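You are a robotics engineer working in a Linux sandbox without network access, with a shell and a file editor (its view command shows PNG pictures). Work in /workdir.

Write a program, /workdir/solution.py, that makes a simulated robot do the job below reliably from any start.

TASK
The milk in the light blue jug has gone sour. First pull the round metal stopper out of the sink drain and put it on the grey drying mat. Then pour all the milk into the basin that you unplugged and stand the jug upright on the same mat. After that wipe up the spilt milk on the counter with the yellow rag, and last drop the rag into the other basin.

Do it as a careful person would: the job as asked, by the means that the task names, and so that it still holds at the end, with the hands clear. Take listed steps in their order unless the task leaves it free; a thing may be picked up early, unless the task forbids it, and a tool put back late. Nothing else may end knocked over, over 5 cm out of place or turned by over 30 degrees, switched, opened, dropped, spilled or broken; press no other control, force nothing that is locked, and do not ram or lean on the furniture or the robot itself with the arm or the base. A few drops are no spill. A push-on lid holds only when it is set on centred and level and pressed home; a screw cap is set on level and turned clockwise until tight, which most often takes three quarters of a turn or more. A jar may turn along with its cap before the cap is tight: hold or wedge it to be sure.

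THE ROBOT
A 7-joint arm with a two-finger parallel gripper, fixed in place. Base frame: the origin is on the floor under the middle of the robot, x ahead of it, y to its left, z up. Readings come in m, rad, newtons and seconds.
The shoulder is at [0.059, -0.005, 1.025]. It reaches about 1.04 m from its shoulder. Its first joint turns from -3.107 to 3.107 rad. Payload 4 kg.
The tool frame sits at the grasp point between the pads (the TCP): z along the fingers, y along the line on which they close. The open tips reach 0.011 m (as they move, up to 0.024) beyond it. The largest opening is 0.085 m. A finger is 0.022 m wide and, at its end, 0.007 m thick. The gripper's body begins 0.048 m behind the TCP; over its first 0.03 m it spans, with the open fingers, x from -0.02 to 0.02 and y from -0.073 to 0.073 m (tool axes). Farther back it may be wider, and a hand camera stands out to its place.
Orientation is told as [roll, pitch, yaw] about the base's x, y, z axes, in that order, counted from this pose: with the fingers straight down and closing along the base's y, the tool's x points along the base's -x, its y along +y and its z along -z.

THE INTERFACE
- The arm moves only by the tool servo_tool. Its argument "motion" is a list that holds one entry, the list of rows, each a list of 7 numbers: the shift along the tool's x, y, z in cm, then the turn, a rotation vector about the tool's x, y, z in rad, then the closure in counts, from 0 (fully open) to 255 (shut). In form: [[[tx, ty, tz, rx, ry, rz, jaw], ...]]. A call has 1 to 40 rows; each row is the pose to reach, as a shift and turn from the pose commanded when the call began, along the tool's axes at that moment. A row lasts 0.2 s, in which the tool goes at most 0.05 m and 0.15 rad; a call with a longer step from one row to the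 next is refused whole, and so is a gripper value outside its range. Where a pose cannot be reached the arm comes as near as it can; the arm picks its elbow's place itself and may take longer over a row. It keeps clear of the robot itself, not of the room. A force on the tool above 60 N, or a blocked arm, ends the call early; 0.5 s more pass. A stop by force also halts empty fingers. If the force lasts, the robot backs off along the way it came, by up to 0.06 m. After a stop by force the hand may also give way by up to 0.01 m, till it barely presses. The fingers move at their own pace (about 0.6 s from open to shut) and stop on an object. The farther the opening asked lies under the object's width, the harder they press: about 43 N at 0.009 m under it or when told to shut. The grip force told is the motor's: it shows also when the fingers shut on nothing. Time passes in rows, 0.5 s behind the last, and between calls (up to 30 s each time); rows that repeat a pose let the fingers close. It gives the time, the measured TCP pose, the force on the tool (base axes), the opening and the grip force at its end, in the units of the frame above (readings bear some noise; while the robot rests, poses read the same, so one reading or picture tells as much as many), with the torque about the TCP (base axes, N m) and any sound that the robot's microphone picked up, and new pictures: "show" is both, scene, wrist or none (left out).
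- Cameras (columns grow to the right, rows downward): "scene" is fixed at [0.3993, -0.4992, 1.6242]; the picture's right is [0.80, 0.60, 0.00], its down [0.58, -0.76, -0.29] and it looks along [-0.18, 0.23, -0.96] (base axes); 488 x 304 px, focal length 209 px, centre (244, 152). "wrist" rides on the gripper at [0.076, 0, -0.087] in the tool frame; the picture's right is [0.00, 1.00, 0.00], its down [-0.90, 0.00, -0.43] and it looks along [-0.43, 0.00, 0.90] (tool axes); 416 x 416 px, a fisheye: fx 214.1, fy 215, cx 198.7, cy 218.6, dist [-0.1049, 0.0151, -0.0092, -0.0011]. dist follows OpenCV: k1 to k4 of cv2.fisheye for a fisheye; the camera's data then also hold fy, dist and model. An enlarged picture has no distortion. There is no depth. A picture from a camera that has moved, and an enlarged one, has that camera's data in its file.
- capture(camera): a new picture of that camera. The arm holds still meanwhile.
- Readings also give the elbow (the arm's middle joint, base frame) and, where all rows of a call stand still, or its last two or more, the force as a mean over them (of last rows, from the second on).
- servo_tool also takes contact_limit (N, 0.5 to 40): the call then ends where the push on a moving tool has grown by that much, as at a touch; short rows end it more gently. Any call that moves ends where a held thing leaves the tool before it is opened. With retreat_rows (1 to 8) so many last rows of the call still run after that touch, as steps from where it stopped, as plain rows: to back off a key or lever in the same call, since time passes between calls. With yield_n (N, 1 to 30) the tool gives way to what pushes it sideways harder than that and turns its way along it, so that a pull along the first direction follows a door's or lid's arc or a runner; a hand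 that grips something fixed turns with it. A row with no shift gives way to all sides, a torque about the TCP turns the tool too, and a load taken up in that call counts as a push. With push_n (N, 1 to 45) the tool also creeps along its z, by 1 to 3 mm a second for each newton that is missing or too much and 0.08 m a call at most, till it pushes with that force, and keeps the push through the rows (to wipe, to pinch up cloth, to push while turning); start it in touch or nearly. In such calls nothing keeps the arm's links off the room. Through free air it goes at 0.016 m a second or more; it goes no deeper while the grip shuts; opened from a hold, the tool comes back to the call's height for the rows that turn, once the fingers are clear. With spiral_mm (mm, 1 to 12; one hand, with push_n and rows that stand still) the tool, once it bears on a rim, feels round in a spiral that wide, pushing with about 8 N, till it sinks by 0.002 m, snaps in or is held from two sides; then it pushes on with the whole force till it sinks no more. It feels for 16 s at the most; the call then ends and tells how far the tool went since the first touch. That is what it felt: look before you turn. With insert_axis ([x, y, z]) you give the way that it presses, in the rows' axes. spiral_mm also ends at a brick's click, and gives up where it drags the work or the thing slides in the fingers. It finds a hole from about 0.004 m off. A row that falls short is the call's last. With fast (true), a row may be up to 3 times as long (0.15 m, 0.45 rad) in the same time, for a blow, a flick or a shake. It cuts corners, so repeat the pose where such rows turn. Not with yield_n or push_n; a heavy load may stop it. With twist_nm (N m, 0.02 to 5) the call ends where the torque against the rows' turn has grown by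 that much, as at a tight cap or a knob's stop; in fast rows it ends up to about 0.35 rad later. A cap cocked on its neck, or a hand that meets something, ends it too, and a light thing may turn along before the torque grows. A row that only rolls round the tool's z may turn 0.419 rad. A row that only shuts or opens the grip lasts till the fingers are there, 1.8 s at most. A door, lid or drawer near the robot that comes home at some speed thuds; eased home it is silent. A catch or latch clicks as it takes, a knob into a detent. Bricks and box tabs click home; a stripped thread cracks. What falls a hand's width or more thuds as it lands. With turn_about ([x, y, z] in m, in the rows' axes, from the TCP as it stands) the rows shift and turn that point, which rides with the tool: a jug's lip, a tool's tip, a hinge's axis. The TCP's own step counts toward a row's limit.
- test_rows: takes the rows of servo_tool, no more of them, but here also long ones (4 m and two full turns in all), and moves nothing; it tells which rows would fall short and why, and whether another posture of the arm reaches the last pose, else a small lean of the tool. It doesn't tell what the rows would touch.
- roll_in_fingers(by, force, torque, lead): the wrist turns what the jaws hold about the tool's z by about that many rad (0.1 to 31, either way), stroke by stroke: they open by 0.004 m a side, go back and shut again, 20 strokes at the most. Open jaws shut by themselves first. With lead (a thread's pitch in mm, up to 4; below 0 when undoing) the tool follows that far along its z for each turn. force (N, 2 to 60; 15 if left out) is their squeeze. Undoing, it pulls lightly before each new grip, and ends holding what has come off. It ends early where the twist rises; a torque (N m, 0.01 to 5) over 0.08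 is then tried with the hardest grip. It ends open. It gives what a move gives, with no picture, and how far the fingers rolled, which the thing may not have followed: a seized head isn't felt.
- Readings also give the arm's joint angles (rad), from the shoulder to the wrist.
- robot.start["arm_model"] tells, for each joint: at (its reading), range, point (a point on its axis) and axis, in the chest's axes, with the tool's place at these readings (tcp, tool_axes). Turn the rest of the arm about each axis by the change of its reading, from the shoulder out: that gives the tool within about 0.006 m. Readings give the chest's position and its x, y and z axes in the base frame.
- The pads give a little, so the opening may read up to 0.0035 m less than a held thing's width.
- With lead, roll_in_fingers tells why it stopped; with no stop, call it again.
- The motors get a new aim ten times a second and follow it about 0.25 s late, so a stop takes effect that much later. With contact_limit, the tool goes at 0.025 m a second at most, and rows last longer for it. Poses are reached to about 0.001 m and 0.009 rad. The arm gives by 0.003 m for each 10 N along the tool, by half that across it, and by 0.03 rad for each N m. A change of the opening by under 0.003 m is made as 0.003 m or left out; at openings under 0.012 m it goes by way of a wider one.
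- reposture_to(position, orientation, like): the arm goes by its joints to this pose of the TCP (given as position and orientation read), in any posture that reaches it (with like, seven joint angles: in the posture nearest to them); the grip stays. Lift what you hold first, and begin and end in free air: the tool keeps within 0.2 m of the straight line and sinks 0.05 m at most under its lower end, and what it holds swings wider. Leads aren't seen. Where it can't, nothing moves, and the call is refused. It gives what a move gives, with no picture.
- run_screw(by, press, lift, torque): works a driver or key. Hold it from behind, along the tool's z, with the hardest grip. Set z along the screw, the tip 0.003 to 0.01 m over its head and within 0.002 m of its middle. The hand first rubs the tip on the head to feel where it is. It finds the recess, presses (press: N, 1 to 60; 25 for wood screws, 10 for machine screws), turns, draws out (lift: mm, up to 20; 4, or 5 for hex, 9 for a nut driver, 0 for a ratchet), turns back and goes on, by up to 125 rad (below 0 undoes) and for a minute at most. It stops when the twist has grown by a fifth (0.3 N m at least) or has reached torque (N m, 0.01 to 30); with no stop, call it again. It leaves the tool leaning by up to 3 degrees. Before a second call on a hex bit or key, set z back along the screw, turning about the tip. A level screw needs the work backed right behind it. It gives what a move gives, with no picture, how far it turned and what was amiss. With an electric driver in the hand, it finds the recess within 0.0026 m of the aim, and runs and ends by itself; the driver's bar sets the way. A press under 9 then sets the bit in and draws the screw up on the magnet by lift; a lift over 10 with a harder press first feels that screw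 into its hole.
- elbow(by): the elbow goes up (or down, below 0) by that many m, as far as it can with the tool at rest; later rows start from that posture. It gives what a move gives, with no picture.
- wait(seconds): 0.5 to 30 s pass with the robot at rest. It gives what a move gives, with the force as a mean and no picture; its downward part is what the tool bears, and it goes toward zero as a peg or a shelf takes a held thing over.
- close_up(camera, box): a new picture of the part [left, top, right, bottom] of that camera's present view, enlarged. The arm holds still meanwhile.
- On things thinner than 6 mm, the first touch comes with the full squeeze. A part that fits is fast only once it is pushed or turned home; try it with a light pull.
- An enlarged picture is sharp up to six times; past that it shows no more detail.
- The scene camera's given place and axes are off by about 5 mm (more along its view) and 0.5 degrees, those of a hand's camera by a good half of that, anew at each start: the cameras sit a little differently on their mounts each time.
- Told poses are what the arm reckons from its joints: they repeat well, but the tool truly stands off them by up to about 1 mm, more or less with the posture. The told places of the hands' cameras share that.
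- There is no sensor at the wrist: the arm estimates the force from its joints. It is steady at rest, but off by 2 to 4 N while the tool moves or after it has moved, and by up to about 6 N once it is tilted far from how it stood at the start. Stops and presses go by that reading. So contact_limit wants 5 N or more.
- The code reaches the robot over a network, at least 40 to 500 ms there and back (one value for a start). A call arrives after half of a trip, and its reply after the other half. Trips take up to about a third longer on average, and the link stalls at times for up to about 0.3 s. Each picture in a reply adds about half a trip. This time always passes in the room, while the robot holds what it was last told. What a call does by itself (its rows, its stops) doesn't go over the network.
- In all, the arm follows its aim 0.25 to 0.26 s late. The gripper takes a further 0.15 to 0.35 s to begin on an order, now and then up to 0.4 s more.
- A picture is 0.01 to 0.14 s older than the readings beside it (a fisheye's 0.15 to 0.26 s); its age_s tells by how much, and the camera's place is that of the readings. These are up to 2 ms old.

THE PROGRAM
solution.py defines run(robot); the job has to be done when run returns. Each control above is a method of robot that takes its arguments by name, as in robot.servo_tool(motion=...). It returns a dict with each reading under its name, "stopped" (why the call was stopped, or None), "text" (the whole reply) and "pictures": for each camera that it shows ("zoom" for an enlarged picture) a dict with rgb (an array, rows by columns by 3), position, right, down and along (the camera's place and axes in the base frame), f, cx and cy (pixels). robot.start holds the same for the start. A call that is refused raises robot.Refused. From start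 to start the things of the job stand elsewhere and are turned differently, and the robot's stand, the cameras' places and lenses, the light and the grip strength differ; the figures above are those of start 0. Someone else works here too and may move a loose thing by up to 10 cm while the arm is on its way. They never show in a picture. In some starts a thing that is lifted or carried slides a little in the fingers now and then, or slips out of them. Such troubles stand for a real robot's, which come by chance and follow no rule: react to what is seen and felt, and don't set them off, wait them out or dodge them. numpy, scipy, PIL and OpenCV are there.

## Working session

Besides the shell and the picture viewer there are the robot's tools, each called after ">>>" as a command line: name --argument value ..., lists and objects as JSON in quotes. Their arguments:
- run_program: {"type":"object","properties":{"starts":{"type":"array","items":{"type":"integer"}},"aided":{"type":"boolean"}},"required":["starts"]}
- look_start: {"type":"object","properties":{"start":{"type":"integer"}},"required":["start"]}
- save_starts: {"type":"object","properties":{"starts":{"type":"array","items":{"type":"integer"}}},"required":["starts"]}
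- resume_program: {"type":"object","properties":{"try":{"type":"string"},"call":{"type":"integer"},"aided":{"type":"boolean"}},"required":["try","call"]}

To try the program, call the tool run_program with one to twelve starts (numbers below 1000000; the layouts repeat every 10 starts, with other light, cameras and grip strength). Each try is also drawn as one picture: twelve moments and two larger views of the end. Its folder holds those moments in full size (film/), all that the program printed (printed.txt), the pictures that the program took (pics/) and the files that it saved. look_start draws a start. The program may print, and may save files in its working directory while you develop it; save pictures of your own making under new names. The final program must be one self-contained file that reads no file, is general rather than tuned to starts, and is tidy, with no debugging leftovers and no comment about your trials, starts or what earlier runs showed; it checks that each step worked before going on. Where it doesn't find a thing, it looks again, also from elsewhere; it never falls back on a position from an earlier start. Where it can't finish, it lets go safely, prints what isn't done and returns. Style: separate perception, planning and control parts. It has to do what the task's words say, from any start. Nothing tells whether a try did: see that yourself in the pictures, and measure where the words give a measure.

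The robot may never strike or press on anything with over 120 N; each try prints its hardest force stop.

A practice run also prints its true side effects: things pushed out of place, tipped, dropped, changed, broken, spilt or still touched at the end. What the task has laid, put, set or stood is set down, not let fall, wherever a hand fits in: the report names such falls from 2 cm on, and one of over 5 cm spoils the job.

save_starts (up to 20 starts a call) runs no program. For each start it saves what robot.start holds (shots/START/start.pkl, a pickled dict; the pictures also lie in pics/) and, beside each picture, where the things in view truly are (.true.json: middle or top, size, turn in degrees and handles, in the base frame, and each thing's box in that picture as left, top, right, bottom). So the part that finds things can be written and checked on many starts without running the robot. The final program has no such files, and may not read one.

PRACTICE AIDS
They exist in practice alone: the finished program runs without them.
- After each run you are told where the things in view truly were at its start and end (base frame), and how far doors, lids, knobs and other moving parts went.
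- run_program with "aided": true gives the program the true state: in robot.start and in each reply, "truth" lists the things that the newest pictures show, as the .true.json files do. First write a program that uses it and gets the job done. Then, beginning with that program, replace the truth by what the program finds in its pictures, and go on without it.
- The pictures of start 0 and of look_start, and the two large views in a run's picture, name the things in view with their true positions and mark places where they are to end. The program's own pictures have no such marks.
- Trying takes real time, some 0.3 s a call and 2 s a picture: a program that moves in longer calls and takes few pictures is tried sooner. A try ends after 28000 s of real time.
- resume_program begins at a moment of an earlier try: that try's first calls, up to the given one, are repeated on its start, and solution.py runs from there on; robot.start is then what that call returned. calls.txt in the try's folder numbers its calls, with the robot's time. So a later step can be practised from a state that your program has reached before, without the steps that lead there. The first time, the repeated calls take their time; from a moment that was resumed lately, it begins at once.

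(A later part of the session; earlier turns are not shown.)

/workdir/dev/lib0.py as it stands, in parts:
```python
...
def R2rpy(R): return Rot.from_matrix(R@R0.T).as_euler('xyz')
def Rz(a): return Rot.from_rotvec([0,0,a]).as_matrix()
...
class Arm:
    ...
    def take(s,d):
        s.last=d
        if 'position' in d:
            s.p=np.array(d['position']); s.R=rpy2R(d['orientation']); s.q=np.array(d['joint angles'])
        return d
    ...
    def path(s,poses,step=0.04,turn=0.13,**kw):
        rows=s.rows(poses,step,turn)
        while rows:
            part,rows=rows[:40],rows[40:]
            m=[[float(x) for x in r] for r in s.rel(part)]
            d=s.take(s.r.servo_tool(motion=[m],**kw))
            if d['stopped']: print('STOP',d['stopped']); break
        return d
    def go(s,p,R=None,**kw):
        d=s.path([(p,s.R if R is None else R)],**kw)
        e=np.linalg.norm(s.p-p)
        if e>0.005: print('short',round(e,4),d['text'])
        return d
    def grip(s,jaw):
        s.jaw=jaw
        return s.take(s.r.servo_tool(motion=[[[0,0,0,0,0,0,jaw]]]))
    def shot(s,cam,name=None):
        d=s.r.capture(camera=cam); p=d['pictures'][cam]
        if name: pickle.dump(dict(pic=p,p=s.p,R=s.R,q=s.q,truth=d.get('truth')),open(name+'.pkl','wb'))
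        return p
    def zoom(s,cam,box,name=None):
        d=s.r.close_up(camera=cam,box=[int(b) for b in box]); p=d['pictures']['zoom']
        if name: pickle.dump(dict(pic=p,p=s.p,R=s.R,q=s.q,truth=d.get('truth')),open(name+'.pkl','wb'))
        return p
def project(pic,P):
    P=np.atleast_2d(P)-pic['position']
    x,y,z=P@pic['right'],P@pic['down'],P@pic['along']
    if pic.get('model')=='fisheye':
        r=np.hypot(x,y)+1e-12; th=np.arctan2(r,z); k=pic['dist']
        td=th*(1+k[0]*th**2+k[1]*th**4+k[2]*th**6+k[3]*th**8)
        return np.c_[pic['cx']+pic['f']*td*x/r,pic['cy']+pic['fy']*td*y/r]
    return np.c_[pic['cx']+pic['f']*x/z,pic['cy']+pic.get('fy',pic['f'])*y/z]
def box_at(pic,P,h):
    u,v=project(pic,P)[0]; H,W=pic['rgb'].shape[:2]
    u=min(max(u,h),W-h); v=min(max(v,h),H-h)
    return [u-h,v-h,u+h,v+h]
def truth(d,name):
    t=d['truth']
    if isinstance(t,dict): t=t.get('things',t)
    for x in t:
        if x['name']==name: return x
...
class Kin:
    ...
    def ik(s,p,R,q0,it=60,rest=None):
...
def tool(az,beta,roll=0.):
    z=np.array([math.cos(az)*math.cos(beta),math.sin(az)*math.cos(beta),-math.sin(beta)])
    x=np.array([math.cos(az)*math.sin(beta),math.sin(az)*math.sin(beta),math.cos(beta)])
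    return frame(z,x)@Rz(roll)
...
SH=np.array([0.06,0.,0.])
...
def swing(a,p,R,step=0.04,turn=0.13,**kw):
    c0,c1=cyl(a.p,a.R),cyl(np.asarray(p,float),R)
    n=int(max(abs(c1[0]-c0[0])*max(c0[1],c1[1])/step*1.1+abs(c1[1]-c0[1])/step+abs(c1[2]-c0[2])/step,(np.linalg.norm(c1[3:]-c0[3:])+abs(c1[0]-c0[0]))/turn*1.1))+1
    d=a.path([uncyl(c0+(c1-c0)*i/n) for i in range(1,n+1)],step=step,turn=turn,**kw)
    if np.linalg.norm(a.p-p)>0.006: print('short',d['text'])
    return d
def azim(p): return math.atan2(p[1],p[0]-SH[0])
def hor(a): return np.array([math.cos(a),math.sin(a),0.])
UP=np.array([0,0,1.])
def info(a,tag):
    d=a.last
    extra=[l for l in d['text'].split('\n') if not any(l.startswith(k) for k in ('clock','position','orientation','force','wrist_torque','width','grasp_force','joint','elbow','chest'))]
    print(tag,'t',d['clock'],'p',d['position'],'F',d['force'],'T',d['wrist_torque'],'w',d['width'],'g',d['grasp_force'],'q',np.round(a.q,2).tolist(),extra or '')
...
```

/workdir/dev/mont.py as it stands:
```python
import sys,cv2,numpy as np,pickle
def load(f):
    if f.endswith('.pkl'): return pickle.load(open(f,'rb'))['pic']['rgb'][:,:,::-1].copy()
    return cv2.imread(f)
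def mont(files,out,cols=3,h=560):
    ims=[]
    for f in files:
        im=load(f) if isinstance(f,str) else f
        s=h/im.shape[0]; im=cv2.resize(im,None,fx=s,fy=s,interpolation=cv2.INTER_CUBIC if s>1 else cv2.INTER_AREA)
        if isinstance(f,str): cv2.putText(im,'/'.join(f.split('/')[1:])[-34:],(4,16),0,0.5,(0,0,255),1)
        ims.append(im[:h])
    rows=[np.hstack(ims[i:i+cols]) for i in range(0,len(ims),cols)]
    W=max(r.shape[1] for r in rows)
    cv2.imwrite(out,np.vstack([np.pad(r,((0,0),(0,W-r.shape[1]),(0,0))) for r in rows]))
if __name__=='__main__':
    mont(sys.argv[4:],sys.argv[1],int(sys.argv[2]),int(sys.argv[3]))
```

```bash
cd /workdir; for s in 7 17 4; do echo == $s; grep -E "^(h[0-9a-z]+ at|rim at|grip|lift|    [0-9])" runs/006_start$s/printed.txt | sed -E 's/ q \[.*//; s/t [0-9.]+ p \[[^]]*\]//' ; done
```

```text
== 7
h90 at  F [1.0, -2.3, 1.7] T [0.4, 0.21, -0.01] w 0.0352 g 0.0
grip  F [0.5, -2.8, 2.2] T [0.28, 0.16, -0.06] w 0.0108 g 30.2
lift  F [1.8, -1.0, -1.9] T [0.18, 0.36, -0.04] w 0.0108 g 29.5
    14 [0.91, 1.06] [0.225, 0.473, 0.985]
    14 [0.91, 1.06] [0.225, 0.473, 0.985]
h55deep at  F [0.8, -4.7, 0.1] T [0.58, 0.08, -0.06] w 0.0352 g 0.1
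grip  F [0.8, -4.1, -1.0] T [0.64, 0.07, 0.03] w 0.0104 g 29.7
lift  F [0.4, -3.9, -6.3] T [0.24, 0.11, -0.17] w 0.0108 g 29.9
    2 [0.915, 1.042] [0.227, 0.468, 0.979]
    3 [0.914, 1.042] [0.227, 0.468, 0.978]
h70deep at  F [0.5, -2.1, -1.0] T [0.31, 0.11, 0.01] w 0.0352 g 0.1
grip  F [1.6, -3.2, 0.5] T [0.39, 0.22, 0.03] w 0.0104 g 29.6
lift  F [2.5, -4.1, -4.8] T [0.54, 0.38, 0.06] w 0.0104 g 29.7
    16 [0.91, 1.063] [0.227, 0.461, 0.986]
    16 [0.91, 1.063] [0.227, 0.461, 0.986]
rim at  F [2.0, -3.6, 1.2] T [0.53, 0.3, 0.02] w 0.0352 g 0.1
grip  F [0.5, -1.0, 3.8] T [0.85, 1.02, -0.11] w 0.0076 g 29.5
lift  F [3.3, -1.8, -4.6] T [0.14, 0.33, -0.1] w 0.0068 g 30.2
    6 [0.927, 1.065] [0.243, 0.443, 0.996]
    6 [0.928, 1.065] [0.243, 0.443, 0.996]
h55 at  F [0.5, -4.9, -1.6] T [0.76, 0.21, -0.19] w 0.0352 g 0.1
grip  F [0.2, -5.3, -1.7] T [0.81, 0.15, -0.2] w 0.0108 g 29.8
lift  F [1.9, -3.9, -7.9] T [0.19, 0.3, -0.06] w 0.0108 g 29.7
    13 [0.911, 1.06] [0.244, 0.441, 0.985]
    13 [0.91, 1.06] [0.244, 0.441, 0.985]
== 17
h90 at  F [0.9, 0.1, 0.8] T [-0.16, 0.17, 0.0] w 0.0348 g 0.1
grip  F [1.0, 0.0, 0.8] T [-0.16, 0.15, 0.01] w 0.0108 g 36.0
lift  F [-0.4, 0.3, -3.9] T [-0.29, 0.07, -0.04] w 0.0108 g 36.1
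    14 [0.91, 1.061] [0.226, 0.474, 0.986]
    14 [0.91, 1.061] [0.226, 0.474, 0.986]
h55deep at  F [1.2, -0.2, 1.6] T [-0.03, 0.03, 0.14] w 0.0351 g 0.1
grip  F [1.5, -0.3, 1.6] T [-0.01, 0.07, 0.15] w 0.0108 g 35.4
lift  F [0.6, -0.5, -4.8] T [-0.42, -0.15, 0.01] w 0.0108 g 35.8
    0 [0.939, 1.06] [0.231, 0.46, 0.999]
    0 [0.939, 1.06] [0.23, 0.46, 1.0]
h70deep at  F [0.8, -0.3, 2.3] T [-0.07, 0.11, 0.01] w 0.0351 g 0.1
grip  F [0.5, -1.4, 2.0] T [-0.01, 0.18, 0.04] w 0.0105 g 35.9
lift  F [0.9, 0.3, -5.8] T [-0.46, 0.0, 0.01] w 0.0105 g 35.6
    6 [0.928, 1.061] [0.233, 0.457, 0.994]
    12 [0.916, 1.061] [0.234, 0.453, 0.988]
rim at  F [-0.4, -0.3, 0.3] T [0.09, -0.13, -0.12] w 0.0351 g 0.1
grip  F [-2.0, 2.5, 2.2] T [0.38, 0.54, -0.27] w 0.0072 g 35.6
lift  F [0.0, 0.1, -6.8] T [-0.18, -0.14, -0.23] w 0.0069 g 35.7
    3 [0.931, 1.061] [0.237, 0.437, 0.996]
    4 [0.931, 1.061] [0.237, 0.437, 0.996]
h55 at  F [1.6, -0.1, 2.0] T [-0.2, 0.03, 0.28] w 0.0351 g 0.0
grip  F [1.1, -0.4, 2.4] T [-0.19, 0.06, 0.22] w 0.0108 g 35.8
lift  F [0.3, 0.4, -4.5] T [-0.56, -0.14, -0.13] w 0.0108 g 35.8
    0 [0.939, 1.06] [0.239, 0.436, 0.999]
    0 [0.939, 1.06] [0.239, 0.437, 0.999]
== 4
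h90 at  F [-0.1, -0.3, 1.1] T [-0.14, 0.03, 0.11] w 0.0355 g 0.0
grip  F [-0.1, -0.3, 0.9] T [-0.08, 0.07, 0.15] w 0.0109 g 26.7
lift  F [0.0, -0.7, -4.2] T [-0.09, -0.01, 0.02] w 0.0109 g 26.7
    14 [0.91, 1.06] [0.519, 0.197, 0.985]
    14 [0.91, 1.06] [0.519, 0.197, 0.985]
h55deep at  F [-0.7, -2.0, 0.5] T [0.0, -0.12, 0.1] w 0.0355 g 0.0
grip  F [-0.9, -2.5, 0.7] T [0.05, -0.11, 0.11] w 0.0104 g 26.5
lift  F [-0.9, -0.4, -5.1] T [0.0, 0.22, -0.16] w 0.0104 g 26.8
    15 [0.91, 1.062] [0.512, 0.2, 0.986]
    15 [0.91, 1.062] [0.512, 0.2, 0.986]
h70deep at  F [-0.8, 0.4, 0.4] T [-0.25, -0.12, -0.02] w 0.0352 g 0.1
grip  F [-0.6, -0.3, 0.8] T [-0.16, -0.03, 0.09] w 0.0104 g 26.8
lift  F [-0.5, -1.4, -4.1] T [0.08, 0.2, -0.02] w 0.0104 g 27.0
    14 [0.91, 1.061] [0.489, 0.196, 0.985]
    14 [0.91, 1.061] [0.489, 0.196, 0.985]
rim at  F [-0.9, -1.6, 1.2] T [0.16, -0.19, 0.14] w 0.0352 g 0.0
grip  F [1.7, -0.4, 2.8] T [0.5, -0.55, -0.05] w 0.0077 g 26.9
lift  F [-0.2, -0.4, -7.0] T [-0.3, 0.19, -0.09] w 0.0068 g 26.4
    4 [0.931, 1.063] [0.47, 0.187, 0.997]
    4 [0.931, 1.063] [0.47, 0.187, 0.997]
h55 at  F [-0.6, -1.8, 0.1] T [0.08, -0.14, 0.22] w 0.0343 g 0.1
grip  F [-1.1, -2.2, 0.4] T [0.15, -0.19, 0.11] w 0.0109 g 26.8
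lift  F [0.2, -0.7, -6.6] T [-0.21, 0.26, -0.03] w 0.0109 g 26.6
    11 [0.914, 1.059] [0.468, 0.184, 0.986]
    13 [0.911, 1.059] [0.468, 0.184, 0.985]
```

```bash
cd /workdir; python3 - <<'EOF'
s=open('dev/lib0.py').read()
s=s.replace("print('STOP',d['stopped'])","print('STOP',d['stopped'][:50])").replace("print('short',round(e,4),d['text'])","print('short',round(e,4))").replace("print('short',d['text'])","print('short',np.linalg.norm(a.p-p).round(4),a.q.round(2))")
s+='''
import builtins
_log=open('log.txt','w')
def print(*a,**k): builtins.print(*a,file=_log,flush=True)
'''
open('dev/lib0.py','w').write(s)
EOF
cat > dev/e5.py <<'EOF'
def jugt(robot,cam='wrist'):
    d=robot.capture(camera=cam); J=truth(d,'milk jug')
    if J is None: J=truth(robot.capture(camera='scene'),'milk jug')
    return J
def run(robot):
    a=Arm(robot); s=robot.start; K=Kin(s)
    J=truth(s,'milk jug')
    az=azim(J['centre'])
    p=SH+hor(az)*0.36+UP*1.15; R=tool(az,1.3)
    q,e=K.ik(p,R,[az,0.4,0,1.4,0,1.0,0])
    a.take(robot.reposture_to(position=[float(x) for x in p],orientation=[float(x) for x in R2rpy(R)],like=[float(x) for x in q]))
    for kind,lean,dw in [('rim',20,38),('rim',35,42),('rim',50,45),('loop',45,15),('loop',60,15)]:
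        J=jugt(robot); hy=math.radians(J['yaw']); ax=np.array(J['centre'])-0.011*hor(hy); ax[2]=0.915
        k=max((1,-1),key=lambda k:-hor(hy+k*math.pi/2)@hor(az))
        if kind=='rim':
            wa=hy+k*math.radians(dw)
            k2=max((1,-1),key=lambda k:-hor(wa+k*math.pi/2)@hor(az))
            R=tool(wa+k2*math.pi/2+math.pi,math.radians(90-lean)); g=ax+0.040*hor(wa)+UP*0.106; a.jaw=150; pre=g+UP*0.05
        else:
            R=tool(hy+k*(math.pi/2-math.radians(dw))+math.pi,math.radians(90-lean)); g=ax+0.073*hor(hy)+UP*0.064; a.jaw=185; pre=g-0.06*R[:,2]
        swing(a,pre+[0,0,0.04],R); a.go(pre)
        a.go(g,step=0.01,contact_limit=8); info(a,f'{kind}{lean} at')
        a.grip(255); info(a,'grip')
        a.go(g+[0,0,0.025],step=0.005); info(a,'lift'); J=jugt(robot); print('   ',J['tilt'],J['foot_top_z'],J['centre'])
        a.zoom('scene',box_at(s['pictures']['scene'],g,30),f'{kind}{lean}')
        a.take(robot.wait(seconds=5)); J=jugt(robot); print('   ',J['tilt'],J['foot_top_z'],J['centre'])
        a.go(g,step=0.005,contact_limit=12); a.grip(150 if kind=='rim' else 185); a.go(pre,step=0.02); a.go(pre+[0,0,0.04])
EOF
cat dev/lib0.py dev/e5.py > solution.py
```

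```text
(no output)
```

>>> run_program --starts '[4,7]' --aided true

```text
start 4: the program ran to its end; ended at 118 s after 71 calls; force stops 0; side effects: none; picture: runs/007_start4/film.png
truly, at the start (base frame, m): sink stopper middle [0.451, -0.422, 0.742], turned -45.0 degrees; drying mat middle [0.858, -0.129, 0.917], turned -46.0 degrees; milk jug middle [0.52, 0.197, 0.975], turned 170.0 degrees; washing-up sink middle [0.451, -0.422, 0.811], turned -45.0 degrees; yellow rag middle [0.246, -0.495, 0.915], its own corners [[0.169, -0.457, 0.884], [0.278, -0.569, 0.881], [0.324, -0.531, 0.896], [0.215, -0.419, 0.894]], 47% lying open; disposer sink middle [0.171, -0.701, 0.824], turned -45.0 degrees; loofah scrubber middle [0.33, -0.575, 0.938]
truly, at the end (base frame, m): sink stopper middle [0.451, -0.422, 0.742], turned -45.0 degrees; drying mat middle [0.858, -0.129, 0.917], turned -46.0 degrees; milk jug middle [0.503, 0.183, 0.975], turned 140.0 degrees; washing-up sink middle [0.451, -0.422, 0.811], turned -45.0 degrees; yellow rag middle [0.246, -0.495, 0.915], its own corners [[0.169, -0.457, 0.884], [0.278, -0.569, 0.881], [0.324, -0.531, 0.896], [0.215, -0.419, 0.894]], 47% lying open; disposer sink middle [0.171, -0.701, 0.824], turned -45.0 degrees; narrow drawer middle [0.528, 0.367, 0.765], slid to 0.0 (shut 0.0, open 0.42); glass candle middle [0.665, 0.439, 0.993], turned -45.0 degrees
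truly, parts that move: narrow drawer slides from 0 (shut) to 420 (open) mm: 0 at the start, 0 to 0 on the way, 0 at the end

start 7: the program ran to its end; ended at 133 s after 71 calls; force stops 0; side effects: none; picture: runs/007_start7/film.png
truly, at the start (base frame, m): sink stopper middle [0.617, -0.08, 0.742], turned 0.0 degrees; drying mat middle [0.605, 0.498, 0.917], turned -1.0 degrees; milk jug middle [0.225, 0.475, 0.975], turned -71.0 degrees; washing-up sink middle [0.617, -0.08, 0.811], turned 0.0 degrees; yellow rag middle [0.524, -0.276, 0.915], its own corners [[0.443, -0.304, 0.884], [0.598, -0.306, 0.881], [0.604, -0.247, 0.896], [0.448, -0.244, 0.894]], 47% lying open; disposer sink middle [0.617, -0.475, 0.824], turned 0.0 degrees
truly, at the end (base frame, m): sink stopper middle [0.617, -0.08, 0.742], turned 0.0 degrees; drying mat middle [0.605, 0.498, 0.917], turned -1.0 degrees; milk jug middle [0.203, 0.45, 0.975], turned -67.0 degrees; washing-up sink middle [0.617, -0.08, 0.811], turned 0.0 degrees; yellow rag middle [0.524, -0.276, 0.915], its own corners [[0.443, -0.304, 0.884], [0.598, -0.306, 0.881], [0.604, -0.247, 0.896], [0.448, -0.244, 0.894]], 47% lying open; disposer sink middle [0.617, -0.475, 0.824], turned 0.0 degrees; glass candle middle [0.16, 0.68, 0.993], turned 0.0 degrees; narrow drawer middle [0.115, 0.533, 0.765], slid to 0.0 (shut 0.0, open 0.42)
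truly, parts that move: narrow drawer slides from 0 (shut) to 420 (open) mm: 0 at the start, 0 to 0 on the way, 0 at the end
```

```bash
cd /workdir; for s in 4 7; do echo == $s; cat runs/007_start$s/log.txt | sed -E 's/ q \[.*//; s/t [0-9.]+ p \[[^]]*\]//' ; done; R=runs/007_start4; Q=runs/007_start7; python3 dev/mont.py v/a.png 3 330 $R/rim20.pkl $R/rim35.pkl $R/rim50.pkl $R/loop45.pkl $R/loop60.pkl $Q/loop45.pkl
```

```text
== 4
rim20 at  F [0.2, -2.2, 0.6] T [0.19, 0.13, 0.04] w 0.0355 g 0.0
grip  F [1.6, -0.6, 0.5] T [0.34, -0.17, 0.07] w 0.0088 g 26.6
lift  F [-0.3, -2.0, -4.5] T [-0.03, 0.23, 0.0] w 0.0083 g 26.6
    2 [0.936, 1.062] [0.517, 0.192, 0.999]
    2 [0.936, 1.062] [0.517, 0.192, 0.999]
rim35 at  F [-0.4, -0.7, -0.4] T [-0.11, 0.18, 0.21] w 0.0348 g 0.1
grip  F [1.9, -1.5, 1.5] T [0.24, -0.2, 0.08] w 0.0116 g 26.5
lift  F [0.0, -0.5, -7.6] T [-0.42, 0.29, -0.07] w 0.0109 g 26.9
    3 [0.931, 1.059] [0.51, 0.186, 0.995]
    3 [0.931, 1.059] [0.51, 0.186, 0.995]
STOP stopped in row 5: the force on the tool changed by
short 0.0052
STOP stopped in row 5: the force on the tool changed by
short 0.0073
rim50 at  F [-0.4, 0.2, 0.6] T [-0.26, -0.04, 0.21] w 0.0355 g 0.0
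grip  F [0.8, -0.5, 3.2] T [0.15, -0.11, -0.05] w 0.0121 g 26.5
lift  F [-0.3, 0.7, -7.2] T [-0.4, 0.24, -0.24] w 0.01 g 26.5
    7 [0.919, 1.051] [0.502, 0.175, 0.985]
    7 [0.919, 1.051] [0.502, 0.175, 0.985]
STOP stopped in row 4: the force on the tool changed by
short 0.0165
loop45 at  F [-3.4, -2.2, 0.6] T [0.06, -0.49, 0.16] w 0.0236 g 0.0
grip  F [-0.1, -1.5, 1.3] T [-0.34, -0.54, 0.12] w 0.0109 g 27.0
lift  F [-0.4, -2.1, -4.9] T [0.01, 0.15, 0.21] w 0.0109 g 27.3
    2 [0.934, 1.059] [0.498, 0.173, 0.996]
    2 [0.934, 1.059] [0.498, 0.173, 0.997]
short 0.0512
loop60 at  F [1.1, -0.6, 1.2] T [-0.27, -0.32, 0.27] w 0.0228 g 0.1
grip  F [1.1, -0.6, 0.4] T [-0.32, -0.31, 0.29] w 0.0 g 21.4
lift  F [0.8, -1.4, 0.1] T [-0.27, -0.24, 0.35] w 0.0 g 21.7
    0 [0.915, 1.035] [0.503, 0.183, 0.975]
    0 [0.915, 1.035] [0.503, 0.183, 0.975]
== 7
rim20 at  F [1.5, -3.6, 0.7] T [0.37, 0.42, 0.1] w 0.0352 g 0.0
grip  F [-0.1, -1.1, 1.9] T [0.7, 0.05, 0.1] w 0.0091 g 29.6
lift  F [3.2, -0.6, -6.2] T [-0.12, 0.49, -0.15] w 0.0084 g 29.9
    4 [0.931, 1.062] [0.227, 0.467, 0.996]
    3 [0.931, 1.061] [0.227, 0.467, 0.996]
rim35 at  F [1.6, -5.0, 0.6] T [0.56, 0.2, -0.37] w 0.0352 g 0.0
grip  F [1.3, -2.0, 3.4] T [0.5, -0.41, -0.27] w 0.0116 g 29.7
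lift  F [1.3, -3.8, -6.3] T [0.28, 0.39, -0.34] w 0.0108 g 29.5
    3 [0.934, 1.061] [0.22, 0.46, 0.997]
    3 [0.934, 1.061] [0.22, 0.46, 0.998]
STOP stopped in row 5: the force on the tool changed by
short 0.0069
rim50 at  F [-0.4, -4.9, 1.8] T [0.23, 0.05, -0.63] w 0.0355 g 0.2
grip  F [2.3, -3.4, 4.5] T [0.46, -0.14, -0.52] w 0.0123 g 29.1
lift  F [1.5, -5.1, -5.9] T [0.14, 0.3, -0.46] w 0.0101 g 29.4
    7 [0.918, 1.049] [0.208, 0.455, 0.984]
    7 [0.918, 1.049] [0.208, 0.455, 0.984]
STOP stopped in row 5: the force on the tool changed by
short 0.0163
loop45 at  F [-0.2, -3.6, -3.2] T [0.53, -0.25, 0.2] w 0.0236 g 0.2
grip  F [0.0, -0.8, -3.4] T [0.73, -0.06, 0.11] w 0.0108 g 29.6
lift  F [1.2, -3.1, -8.0] T [0.15, -0.05, 0.29] w 0.0108 g 29.6
    2 [0.936, 1.061] [0.204, 0.451, 0.999]
    2 [0.936, 1.061] [0.204, 0.451, 0.998]
short 0.0109 [-1.06  0.06 -2.78  2.26  1.17  0.81 -1.84]
loop60 at  F [2.7, -3.7, -0.5] T [0.33, 0.26, 0.46] w 0.0228 g 0.1
grip  F [1.2, -2.4, -0.6] T [0.62, 0.21, 0.12] w 0.0108 g 29.6
lift  F [1.7, -3.0, -6.1] T [-0.03, 0.04, 0.3] w 0.0108 g 29.7
    2 [0.936, 1.062] [0.204, 0.45, 0.999]
    2 [0.936, 1.061] [0.204, 0.45, 0.999]
```

View /workdir/v/a.png

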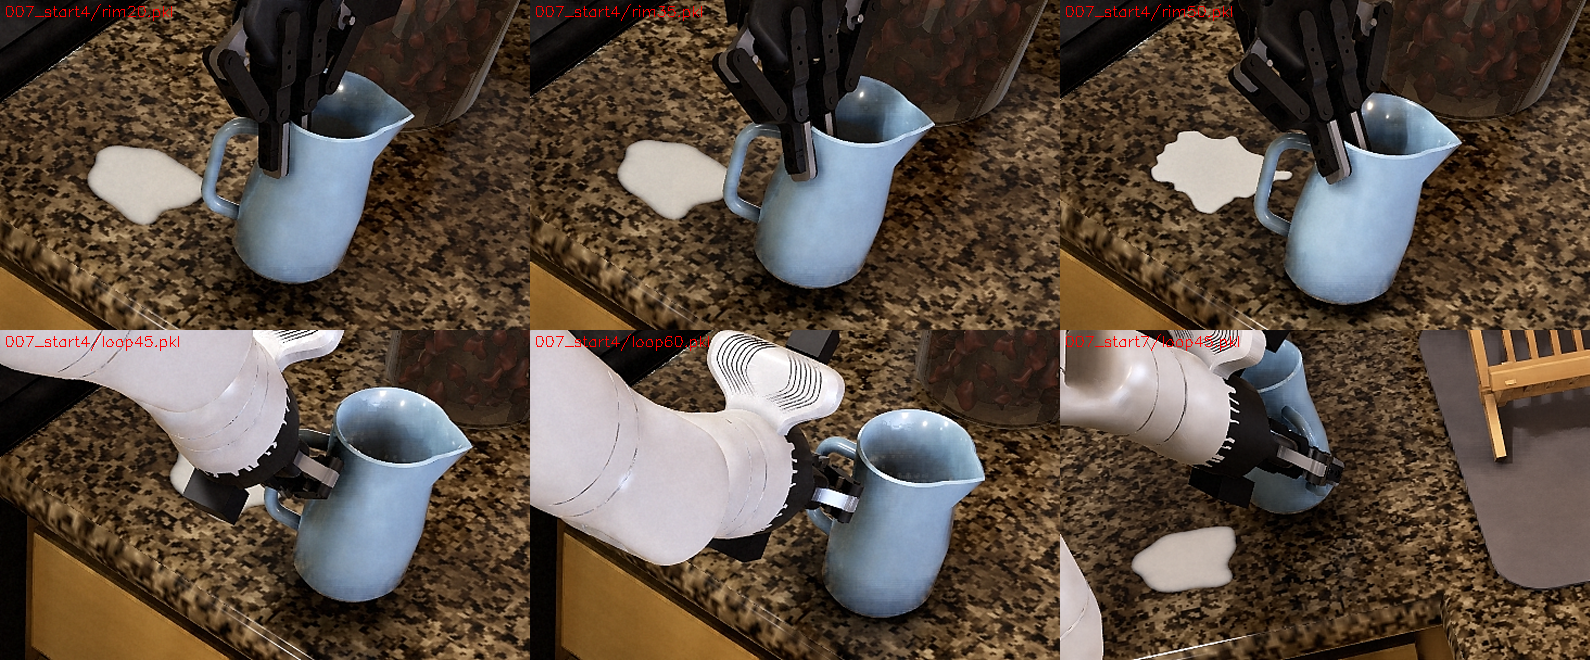

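```bash
cd /workdir; cat >> dev/lib0.py <<'EOF'
def rays(pic,uv):
    uv=np.atleast_2d(uv).astype(float)
    x=(uv[:,0]-pic['cx'])/pic['f']; y=(uv[:,1]-pic['cy'])/pic.get('fy',pic['f'])
    if pic.get('model')=='fisheye':
        td=np.hypot(x,y)+1e-12; k=pic['dist']; T=np.linspace(0,1.45,400)
        th=np.interp(td,T*(1+k[0]*T**2+k[1]*T**4+k[2]*T**6+k[3]*T**8),T)
        x,y,z=np.sin(th)*x/td,np.sin(th)*y/td,np.cos(th)
    else: z=np.ones_like(x)
    d=np.outer(x,pic['right'])+np.outer(y,pic['down'])+np.outer(z,pic['along'])
    return d/np.linalg.norm(d,axis=1,keepdims=True)
def onplane(pic,uv,z):
    d=rays(pic,uv); return pic['position']+d*((z-pic['position'][2])/d[:,2])[:,None]
def ortho(pic,c,half,z,res=0.001):
    g=np.arange(-half,half,res); X,Y=np.meshgrid(c[0]+g,c[1]-g)
    uv=project(pic,np.c_[X.ravel(),Y.ravel(),np.full(X.size,z)]).astype(np.float32).reshape(*X.shape,2)-0.5
    return cv2.remap(pic['rgb'],uv[...,0],uv[...,1],cv2.INTER_LINEAR),X,Y
def ready(a,K,az):
    p=SH+hor(az)*0.36+UP*1.15; R=tool(az,1.3)
    q,e=K.ik(p,R,[az,0.4,0,1.4,0,1.0,0])
    a.take(a.r.reposture_to(position=[float(x) for x in p],orientation=[float(x) for x in R2rpy(R)],like=[float(x) for x in q]))
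EOF
cat > dev/e6.py <<'EOF'
def spill(a,guess,name):
    w=a.shot('wrist',name); im,X,Y=ortho(w,guess,0.12,0.915)
    m=(im.min(2)>0.6*np.percentile(im.min(2),99.5))&(im[...,2]>0.8*im[...,0]); m=cv2.morphologyEx(m.astype(np.uint8),cv2.MORPH_OPEN,np.ones((7,7)))
    n,l,st,c=cv2.connectedComponentsWithStats(m)
    if n<2: return None
    i=1+st[1:,4].argmax(); print('spill',st[i,4]); return np.array([X[l==i].mean(),Y[l==i].mean(),0.915])
def run(robot):
    a=Arm(robot); s=robot.start; K=Kin(s); sc=s['pictures']['scene']
    rag=np.array(truth(s,'yellow rag')['centre']); st=np.array(truth(s,'sink stopper')['centre'])
    ky=math.radians(truth(s,'washing-up sink')['yaw']); KR=Rz(ky)
    guess=st+KR@[-0.52,0.53,0]
    ready(a,K,azim(guess))
    look=guess*[1,1,0]+UP*1.08-0.08*hor(azim(guess)); Rl=tool(azim(guess),1.2)
    swing(a,look,Rl); sp=spill(a,guess,'sp0'); print(sp)
    R=tool(ky,math.pi/2-0.15)
    swing(a,rag*[1,1,0]+UP*1.05,R)
    a.go(rag*[1,1,0]+UP*0.932,step=0.02,contact_limit=10); info(a,'down')
    a.grip(255); info(a,'grip'); a.shot('wrist','r0')
    for i in range(4):
        a.go(a.p+UP*0.008,step=0.004); info(a,'up')
    a.shot('wrist','r1')
    a.go(a.p+UP*0.12); info(a,'up'); a.shot('wrist','r2'); a.zoom('scene',box_at(sc,a.p-UP*0.04,30),'r3')
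    print(truth(robot.capture(camera='scene'),'yellow rag'))
    R=tool(azim(sp),math.pi/2-0.2)
    swing(a,sp+UP*0.16,R); a.shot('wrist','r4')
    a.go(sp+UP*0.05); a.shot('wrist','r5'); a.go(sp+UP*0.02,step=0.005,contact_limit=6); info(a,'touch'); a.shot('wrist','r6')
    print(truth(robot.capture(camera='wrist'),'yellow rag'))
    z=a.p[2]
    a.go(sp+UP*0.16); a.shot('wrist','r7')
    swing(a,look+UP*0.05,Rl); spill(a,guess,'sp1')
    swing(a,sp+UP*0.16,R); a.go(sp+UP*0.05); a.go(sp+UP*0.02,step=0.005,contact_limit=6); info(a,'touch'); z=a.p[2]
    a.path([(sp*[1,1,0]+UP*z+hor(t)*min(0.04,0.004*t),R) for t in np.arange(0.5,18,0.5)],push_n=5); info(a,'wiped'); a.shot('wrist','r8')
    a.go(a.p+UP*0.14); swing(a,look+UP*0.05,Rl); spill(a,guess,'sp2')
EOF
cat dev/lib0.py dev/e6.py > solution.py
```

```text
(no output)
```

>>> run_program --starts '[1]' --aided true

```text
start 1: the program ran to its end; ended at 65 s after 35 calls; force stops 0; side effects: orange rag is still touched; picture: runs/008_start1/film.png
truly, at the start (base frame, m): sink stopper middle [0.617, 0.12, 0.742], turned 0.0 degrees; drying mat middle [0.646, 0.615, 0.917], turned -1.0 degrees; milk jug middle [0.239, 0.554, 0.975], turned 0.0 degrees; washing-up sink middle [0.617, 0.12, 0.811], turned 0.0 degrees; yellow rag middle [0.524, -0.076, 0.915], its own corners [[0.443, -0.104, 0.884], [0.598, -0.106, 0.881], [0.604, -0.047, 0.896], [0.448, -0.044, 0.894]], 47% lying open; disposer sink middle [0.617, -0.275, 0.824], turned 0.0 degrees
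truly, at the end (base frame, m): sink stopper middle [0.617, 0.12, 0.742], turned 0.0 degrees; drying mat middle [0.646, 0.615, 0.917], turned -1.0 degrees; milk jug middle [0.239, 0.554, 0.975], turned 0.0 degrees; washing-up sink middle [0.617, 0.12, 0.811], turned 0.0 degrees; yellow rag middle [0.09, 0.572, 1.098], its own corners [[0.128, 0.515, 1.062], [0.079, 0.623, 1.057], [0.049, 0.599, 1.066], [0.089, 0.515, 1.06]], 27% lying open; disposer sink middle [0.617, -0.275, 0.824], turned 0.0 degrees; glass candle middle [0.16, 0.88, 0.993], turned 0.0 degrees
truly, parts that move: narrow drawer slides from 0 (shut) to 420 (open) mm: 0 at the start, 0 to 0 on the way, 0 at the end; faucet spout turns from -45 (shut) to 45 (open) degrees: 33 at the start, 33 to 33 on the way, 33 at the end; faucet lever turns from 0 (shut) to 28 (open) degrees: -0 at the start, -0 to -0 on the way, -0 at the end; faucet mixer turns from -40 (shut) to 40 (open) degrees: 30 at the start, 30 to 30 on the way, 30 at the end; disposer plate turns from 0 (shut) to 360 (open) degrees: 0 at the start, 0 to 0 on the way, 0 at the end
```

```bash
cd /workdir; R=runs/008_start1; cat $R/log.txt | sed -E 's/ q \[.*//' ; python3 dev/mont.py v/a.png 4 400 $R/sp0.pkl $R/r0.pkl $R/r1.pkl $R/r2.pkl $R/r4.pkl $R/r5.pkl $R/r6.pkl $R/r7.pkl $R/sp1.pkl $R/r8.pkl $R/sp2.pkl $R/r3.pkl
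```

```text
spill 6221
[0.08195563 0.62007266 0.915     ]
down t 22.7 p [0.5236, -0.0761, 0.9322] F [1.3, -0.9, 1.4] T [-0.06, 0.28, 0.04] w 0.0853 g 0.1
grip t 25.1 p [0.5236, -0.0733, 0.9332] F [0.2, 2.1, 2.9] T [0.12, 0.07, -0.02] w 0.0425 g 35.9
short 0.007
up t 26.7 p [0.5235, -0.0731, 0.9342] F [4.5, 0.9, -9.9] T [0.17, 0.05, 0.0] w 0.0425 g 34.7
up t 27.9 p [0.5226, -0.0732, 0.9403] F [3.0, 2.7, -15.1] T [-0.17, 0.26, 0.06] w 0.0421 g 34.9
short 0.0088
up t 30.2 p [0.5237, -0.0758, 0.9566] F [1.7, -0.1, 2.6] T [-0.05, 0.26, 0.03] w 0.0079 g 4.3
up t 31.5 p [0.5237, -0.0753, 0.9642] F [0.6, 0.3, 0.1] T [-0.14, 0.02, 0.04] w 0.0047 g 24.1
up t 33.2 p [0.5238, -0.0754, 1.0847] F [2.0, 0.2, 0.4] T [-0.1, 0.13, -0.03] w 0.0047 g 24.0
{'name': 'yellow rag', 'centre': [0.527, -0.075, 1.055], 'corners': [[0.471, -0.032, 1.063], [0.463, -0.088, 1.015], [0.594, -0.108, 1.058], [0.604, -0.061, 1.05]], 'top_z': 1.092, 'own_corners': [[0.463, -0.088, 1.015], [0.583, -0.102, 1.012], [0.599, -0.059, 1.027], [0.468, -0.036, 1.031]], 'lies_open': 0.29}
STOP stopped in row 7: the force on the tool changed by
short 0.0134
touch t 45.1 p [0.0821, 0.6207, 0.9484] F [0.6, -0.1, 3.2] T [-0.09, -0.02, 0.04] w 0.0047 g 24.6
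{'name': 'yellow rag', 'centre': [0.085, 0.623, 0.929], 'corners': [[0.109, 0.695, 0.922], [0.04, 0.685, 0.923], [0.058, 0.554, 0.923], [0.123, 0.564, 0.924]], 'top_z': 0.956, 'own_corners': [[0.102, 0.543, 0.918], [0.086, 0.691, 0.918], [0.068, 0.696, 0.919], [0.08, 0.551, 0.918]], 'lies_open': 0.35}
spill 1050
STOP stopped in row 6: the force on the tool changed by
short 0.0157
touch t 53.9 p [0.0815, 0.6197, 0.9507] F [0.6, 0.1, 4.1] T [-0.19, -0.04, -0.14] w 0.0047 g 24.5
wiped t 61.6 p [0.0872, 0.583, 0.9487] F [-2.9, 1.5, 9.8] T [-0.36, -0.08, -0.12] w 0.0047 g 24.2
short 0.006
spill 273
```

View /workdir/v/a.png

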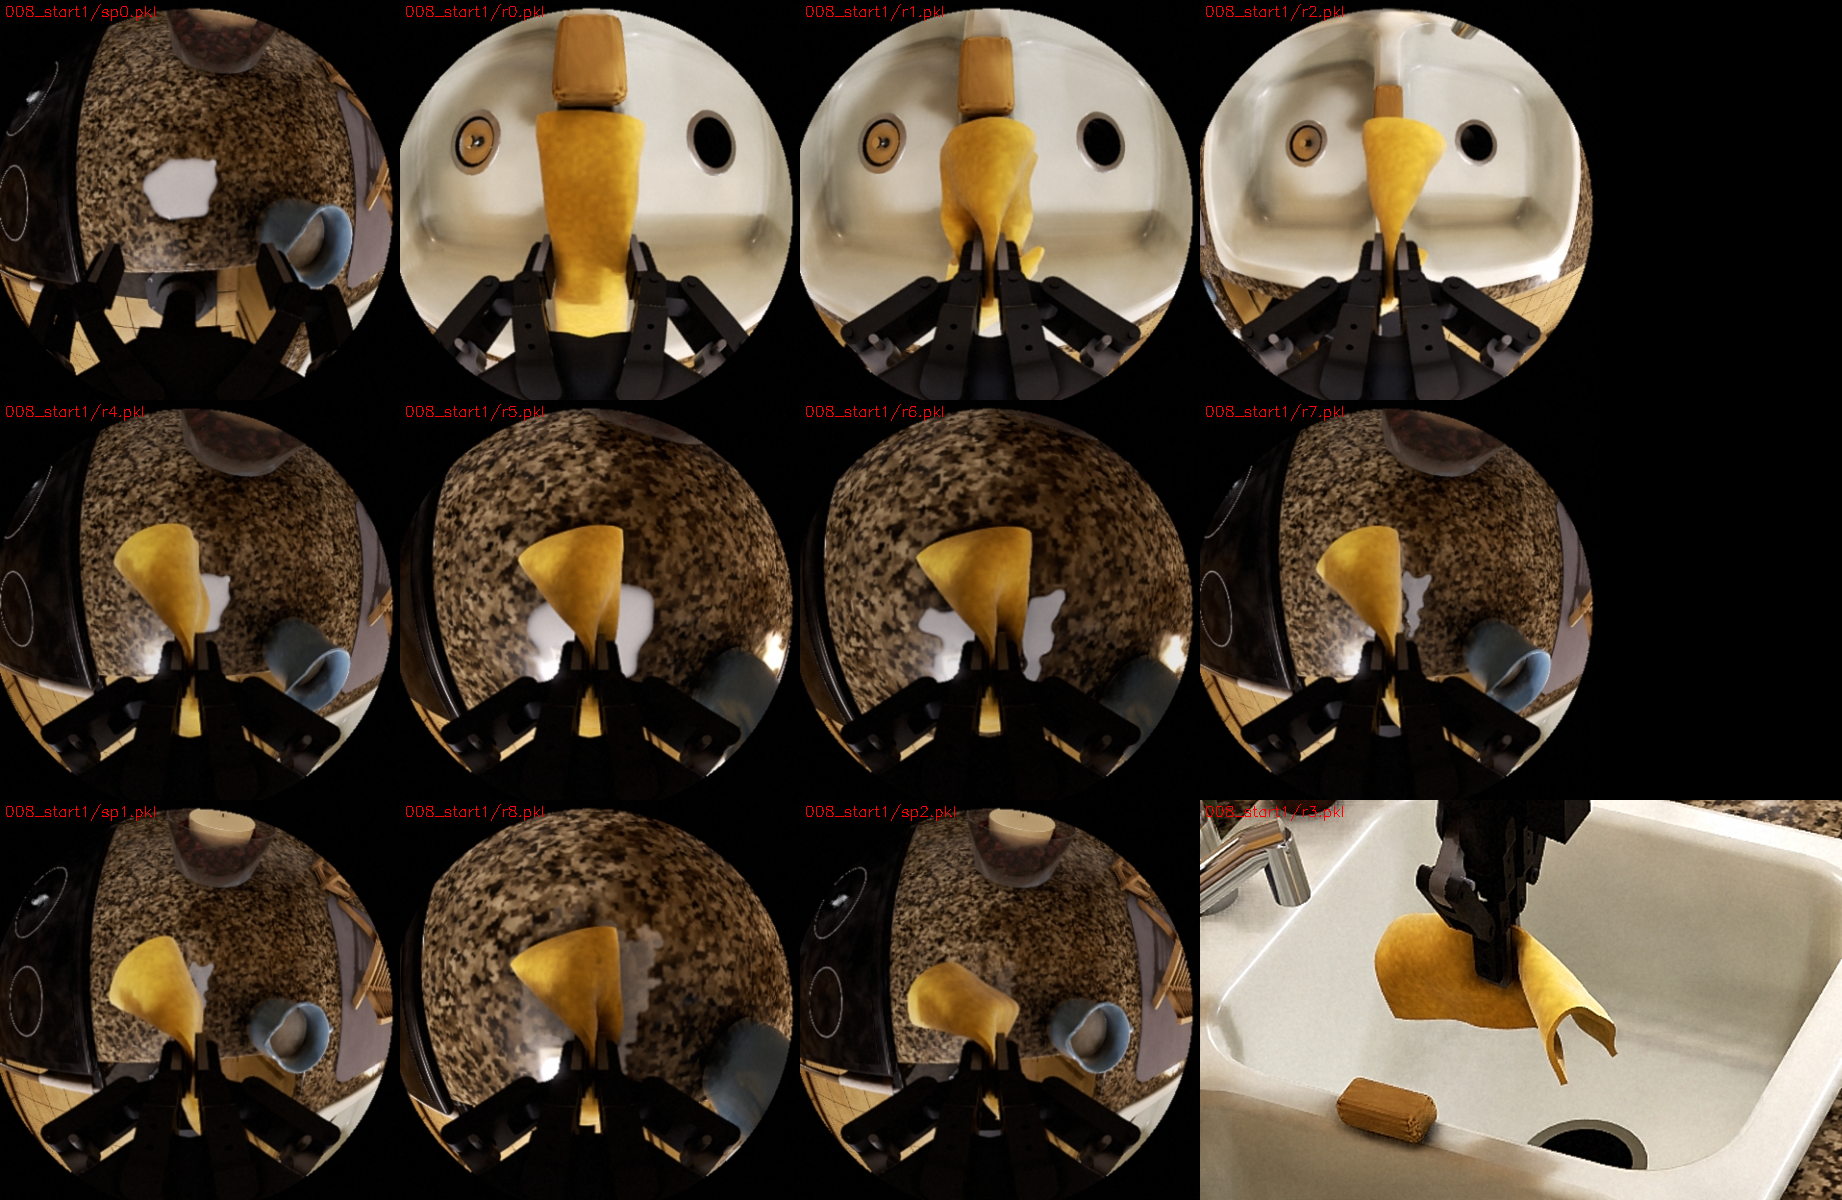

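```bash
cd /workdir; cat > dev/e7.py <<'EOF'
def run(robot):
    a=Arm(robot); a.jaw=255; sp=np.array([0.082,0.62,0.915]); sc=robot.capture(camera='scene')['pictures']['scene']
    def look(n):
        swing(a,np.array([0.1,0.42,1.12]),tool(azim(sp),1.1)); a.zoom('scene',box_at(sc,sp,30),'z'+n)
        w=a.shot('wrist'); a.zoom('wrist',box_at(w,sp,70),'w'+n)
    look('0')
    R=tool(azim(sp),math.pi/2-0.2)
    for k in range(2):
        P=[sp+[x,y,0] for i,x in enumerate(np.linspace(-0.06,0.06,7)) for y in ((-0.035,0.035) if i%2 else (0.035,-0.035))]
        swing(a,P[0]+UP*0.12,R); a.go(P[0]+UP*0.05); a.go(P[0]+UP*0.02,step=0.005,contact_limit=6); info(a,'touch'); z=a.p[2]
        a.path([(p*[1,1,0]+UP*z,R) for p in P[1:]],step=0.02,push_n=5); info(a,'wiped')
        a.go(a.p+UP*0.14); look(str(k+1))
EOF
cat dev/lib0.py dev/e7.py > solution.py
```

```text
(no output)
```

>>> resume_program --try "runs/008_start1" --call 35

```text
start 1: the program ran to its end; ended at 104 s after 23 calls; force stops 0; side effects: orange rag is still touched; picture: runs/009_start1/film.png
truly, at the start (base frame, m): sink stopper middle [0.617, 0.12, 0.742], turned 0.0 degrees; drying mat middle [0.646, 0.615, 0.917], turned -1.0 degrees; milk jug middle [0.239, 0.554, 0.975], turned 0.0 degrees; washing-up sink middle [0.617, 0.12, 0.811], turned 0.0 degrees; yellow rag middle [0.524, -0.076, 0.915], its own corners [[0.443, -0.104, 0.884], [0.598, -0.106, 0.881], [0.604, -0.047, 0.896], [0.448, -0.044, 0.894]], 47% lying open; disposer sink middle [0.617, -0.275, 0.824], turned 0.0 degrees
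truly, at the end (base frame, m): sink stopper middle [0.617, 0.12, 0.742], turned 0.0 degrees; drying mat middle [0.646, 0.615, 0.917], turned -1.0 degrees; milk jug middle [0.244, 0.536, 0.975], turned 16.0 degrees; washing-up sink middle [0.617, 0.12, 0.811], turned 0.0 degrees; yellow rag middle [0.097, 0.423, 1.087], its own corners [[0.131, 0.372, 1.045], [0.082, 0.472, 1.05], [0.063, 0.439, 1.054], [0.097, 0.373, 1.045]], 27% lying open; disposer sink middle [0.617, -0.275, 0.824], turned 0.0 degrees
truly, parts that move: narrow drawer slides from 0 (shut) to 420 (open) mm: 0 at the start, 0 to 0 on the way, 0 at the end; faucet spout turns from -45 (shut) to 45 (open) degrees: 33 at the start, 33 to 33 on the way, 33 at the end; faucet lever turns from 0 (shut) to 28 (open) degrees: -0 at the start, -0 to -0 on the way, -0 at the end; faucet mixer turns from -40 (shut) to 40 (open) degrees: 30 at the start, 30 to 30 on the way, 30 at the end
```

```bash
cd /workdir; R=runs/009_start1; cat $R/log.txt | sed -E 's/ q \[.*//' ; python3 dev/mont.py v/a.png 3 380 $R/z0.pkl $R/z1.pkl $R/z2.pkl $R/w0.pkl $R/w1.pkl $R/w2.pkl
```

```text
STOP stopped in row 6: the force on the tool changed by
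short 0.0149
touch t 73.6 p [0.0217, 0.6546, 0.9499] F [0.5, 0.2, 3.7] T [-0.19, -0.13, -0.14] w 0.0047 g 24.7
wiped t 81.9 p [0.1415, 0.5887, 0.9483] F [-1.6, 5.1, 7.8] T [-0.24, 0.08, 0.05] w 0.0047 g 24.2
short 0.0054
STOP stopped in row 6: the force on the tool changed by
short 0.0149
touch t 92.0 p [0.022, 0.6555, 0.9499] F [1.3, -0.2, 4.0] T [-0.29, 0.0, -0.11] w 0.0047 g 24.4
wiped t 100.2 p [0.1414, 0.5874, 0.9483] F [-0.5, 5.9, 6.8] T [-0.45, 0.03, 0.03] w 0.0047 g 23.9
```

View /workdir/v/a.png

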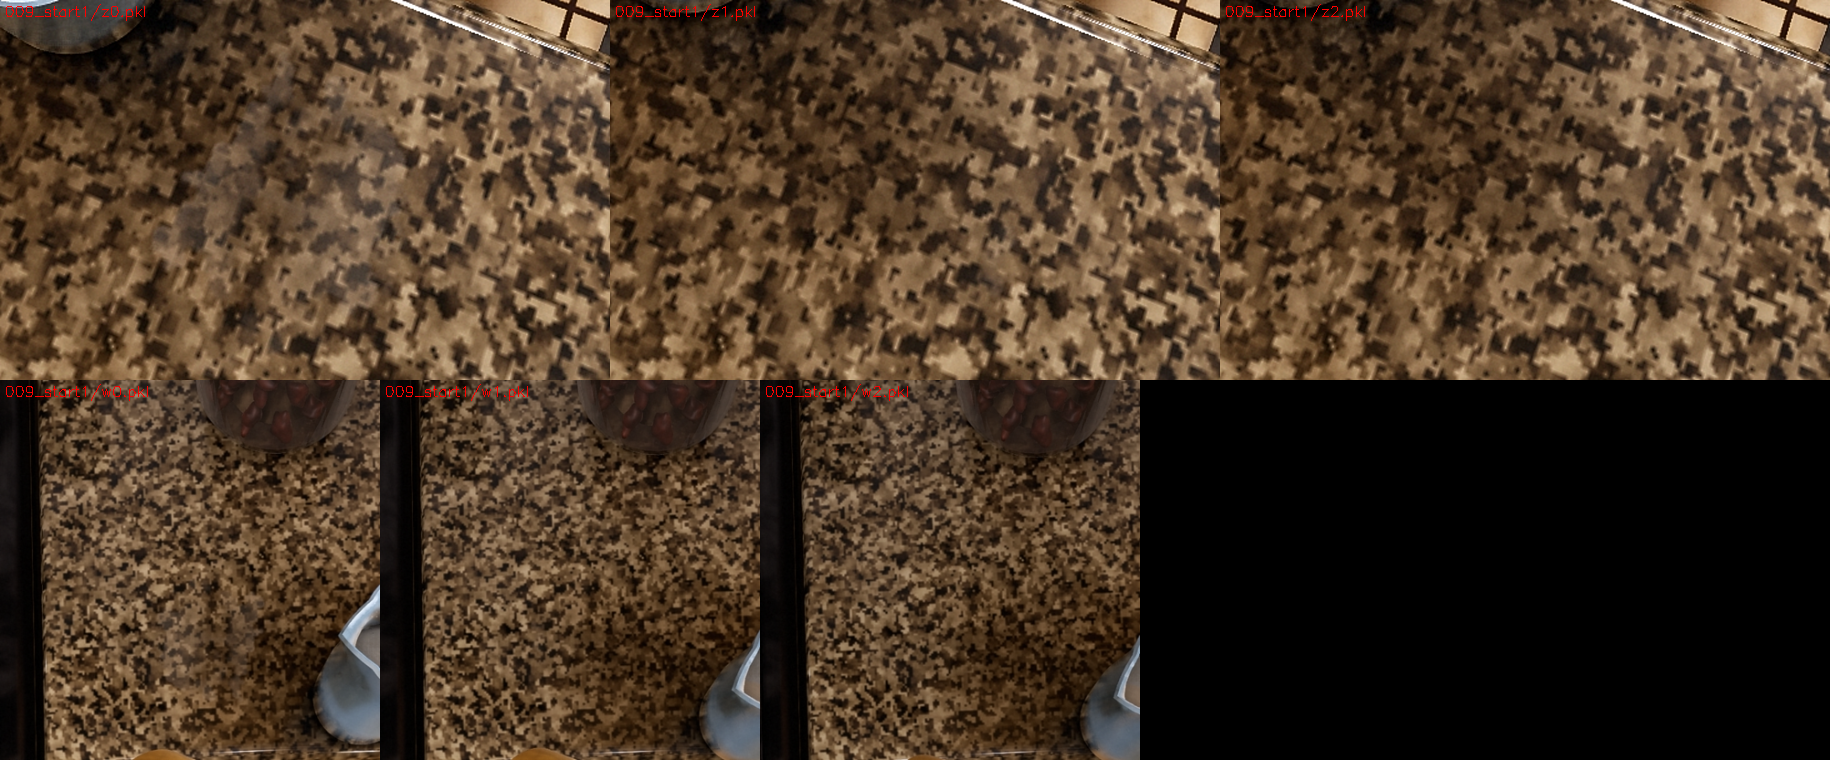

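```bash
cd /workdir; cat > dev/e8.py <<'EOF'
def run(robot):
    a=Arm(robot); s=robot.start; K=Kin(s); seen={}
    st=np.array(truth(s,'sink stopper')['centre']); ky=math.radians(truth(s,'washing-up sink')['yaw'])
    ready(a,K,azim(a.p))
    for i,(az,r,z,b) in enumerate([(1.3,0.42,1.2,0.9),(1.2,0.5,1.35,-0.4),(0.7,0.45,1.2,0.8),(0.0,0.45,1.2,0.8),(-0.6,0.5,1.35,-0.4)]):
        az+=ky
        swing(a,SH+hor(az)*r+UP*z,tool(az,b)); info(a,'v'); d=robot.capture(camera='wrist')
        pickle.dump(dict(pic=d['pictures']['wrist']),open(f'u{i}.pkl','wb'))
        for t in d['truth']: seen[t['name']]=t
    for n,t in seen.items(): print(n,(Rz(-ky)@(np.array(t['centre'])-st*[1,1,0])).round(3),t.get('size'),t.get('foot_top_z'))
EOF
cat dev/lib0.py dev/e8.py > solution.py
```

```text
(no output)
```

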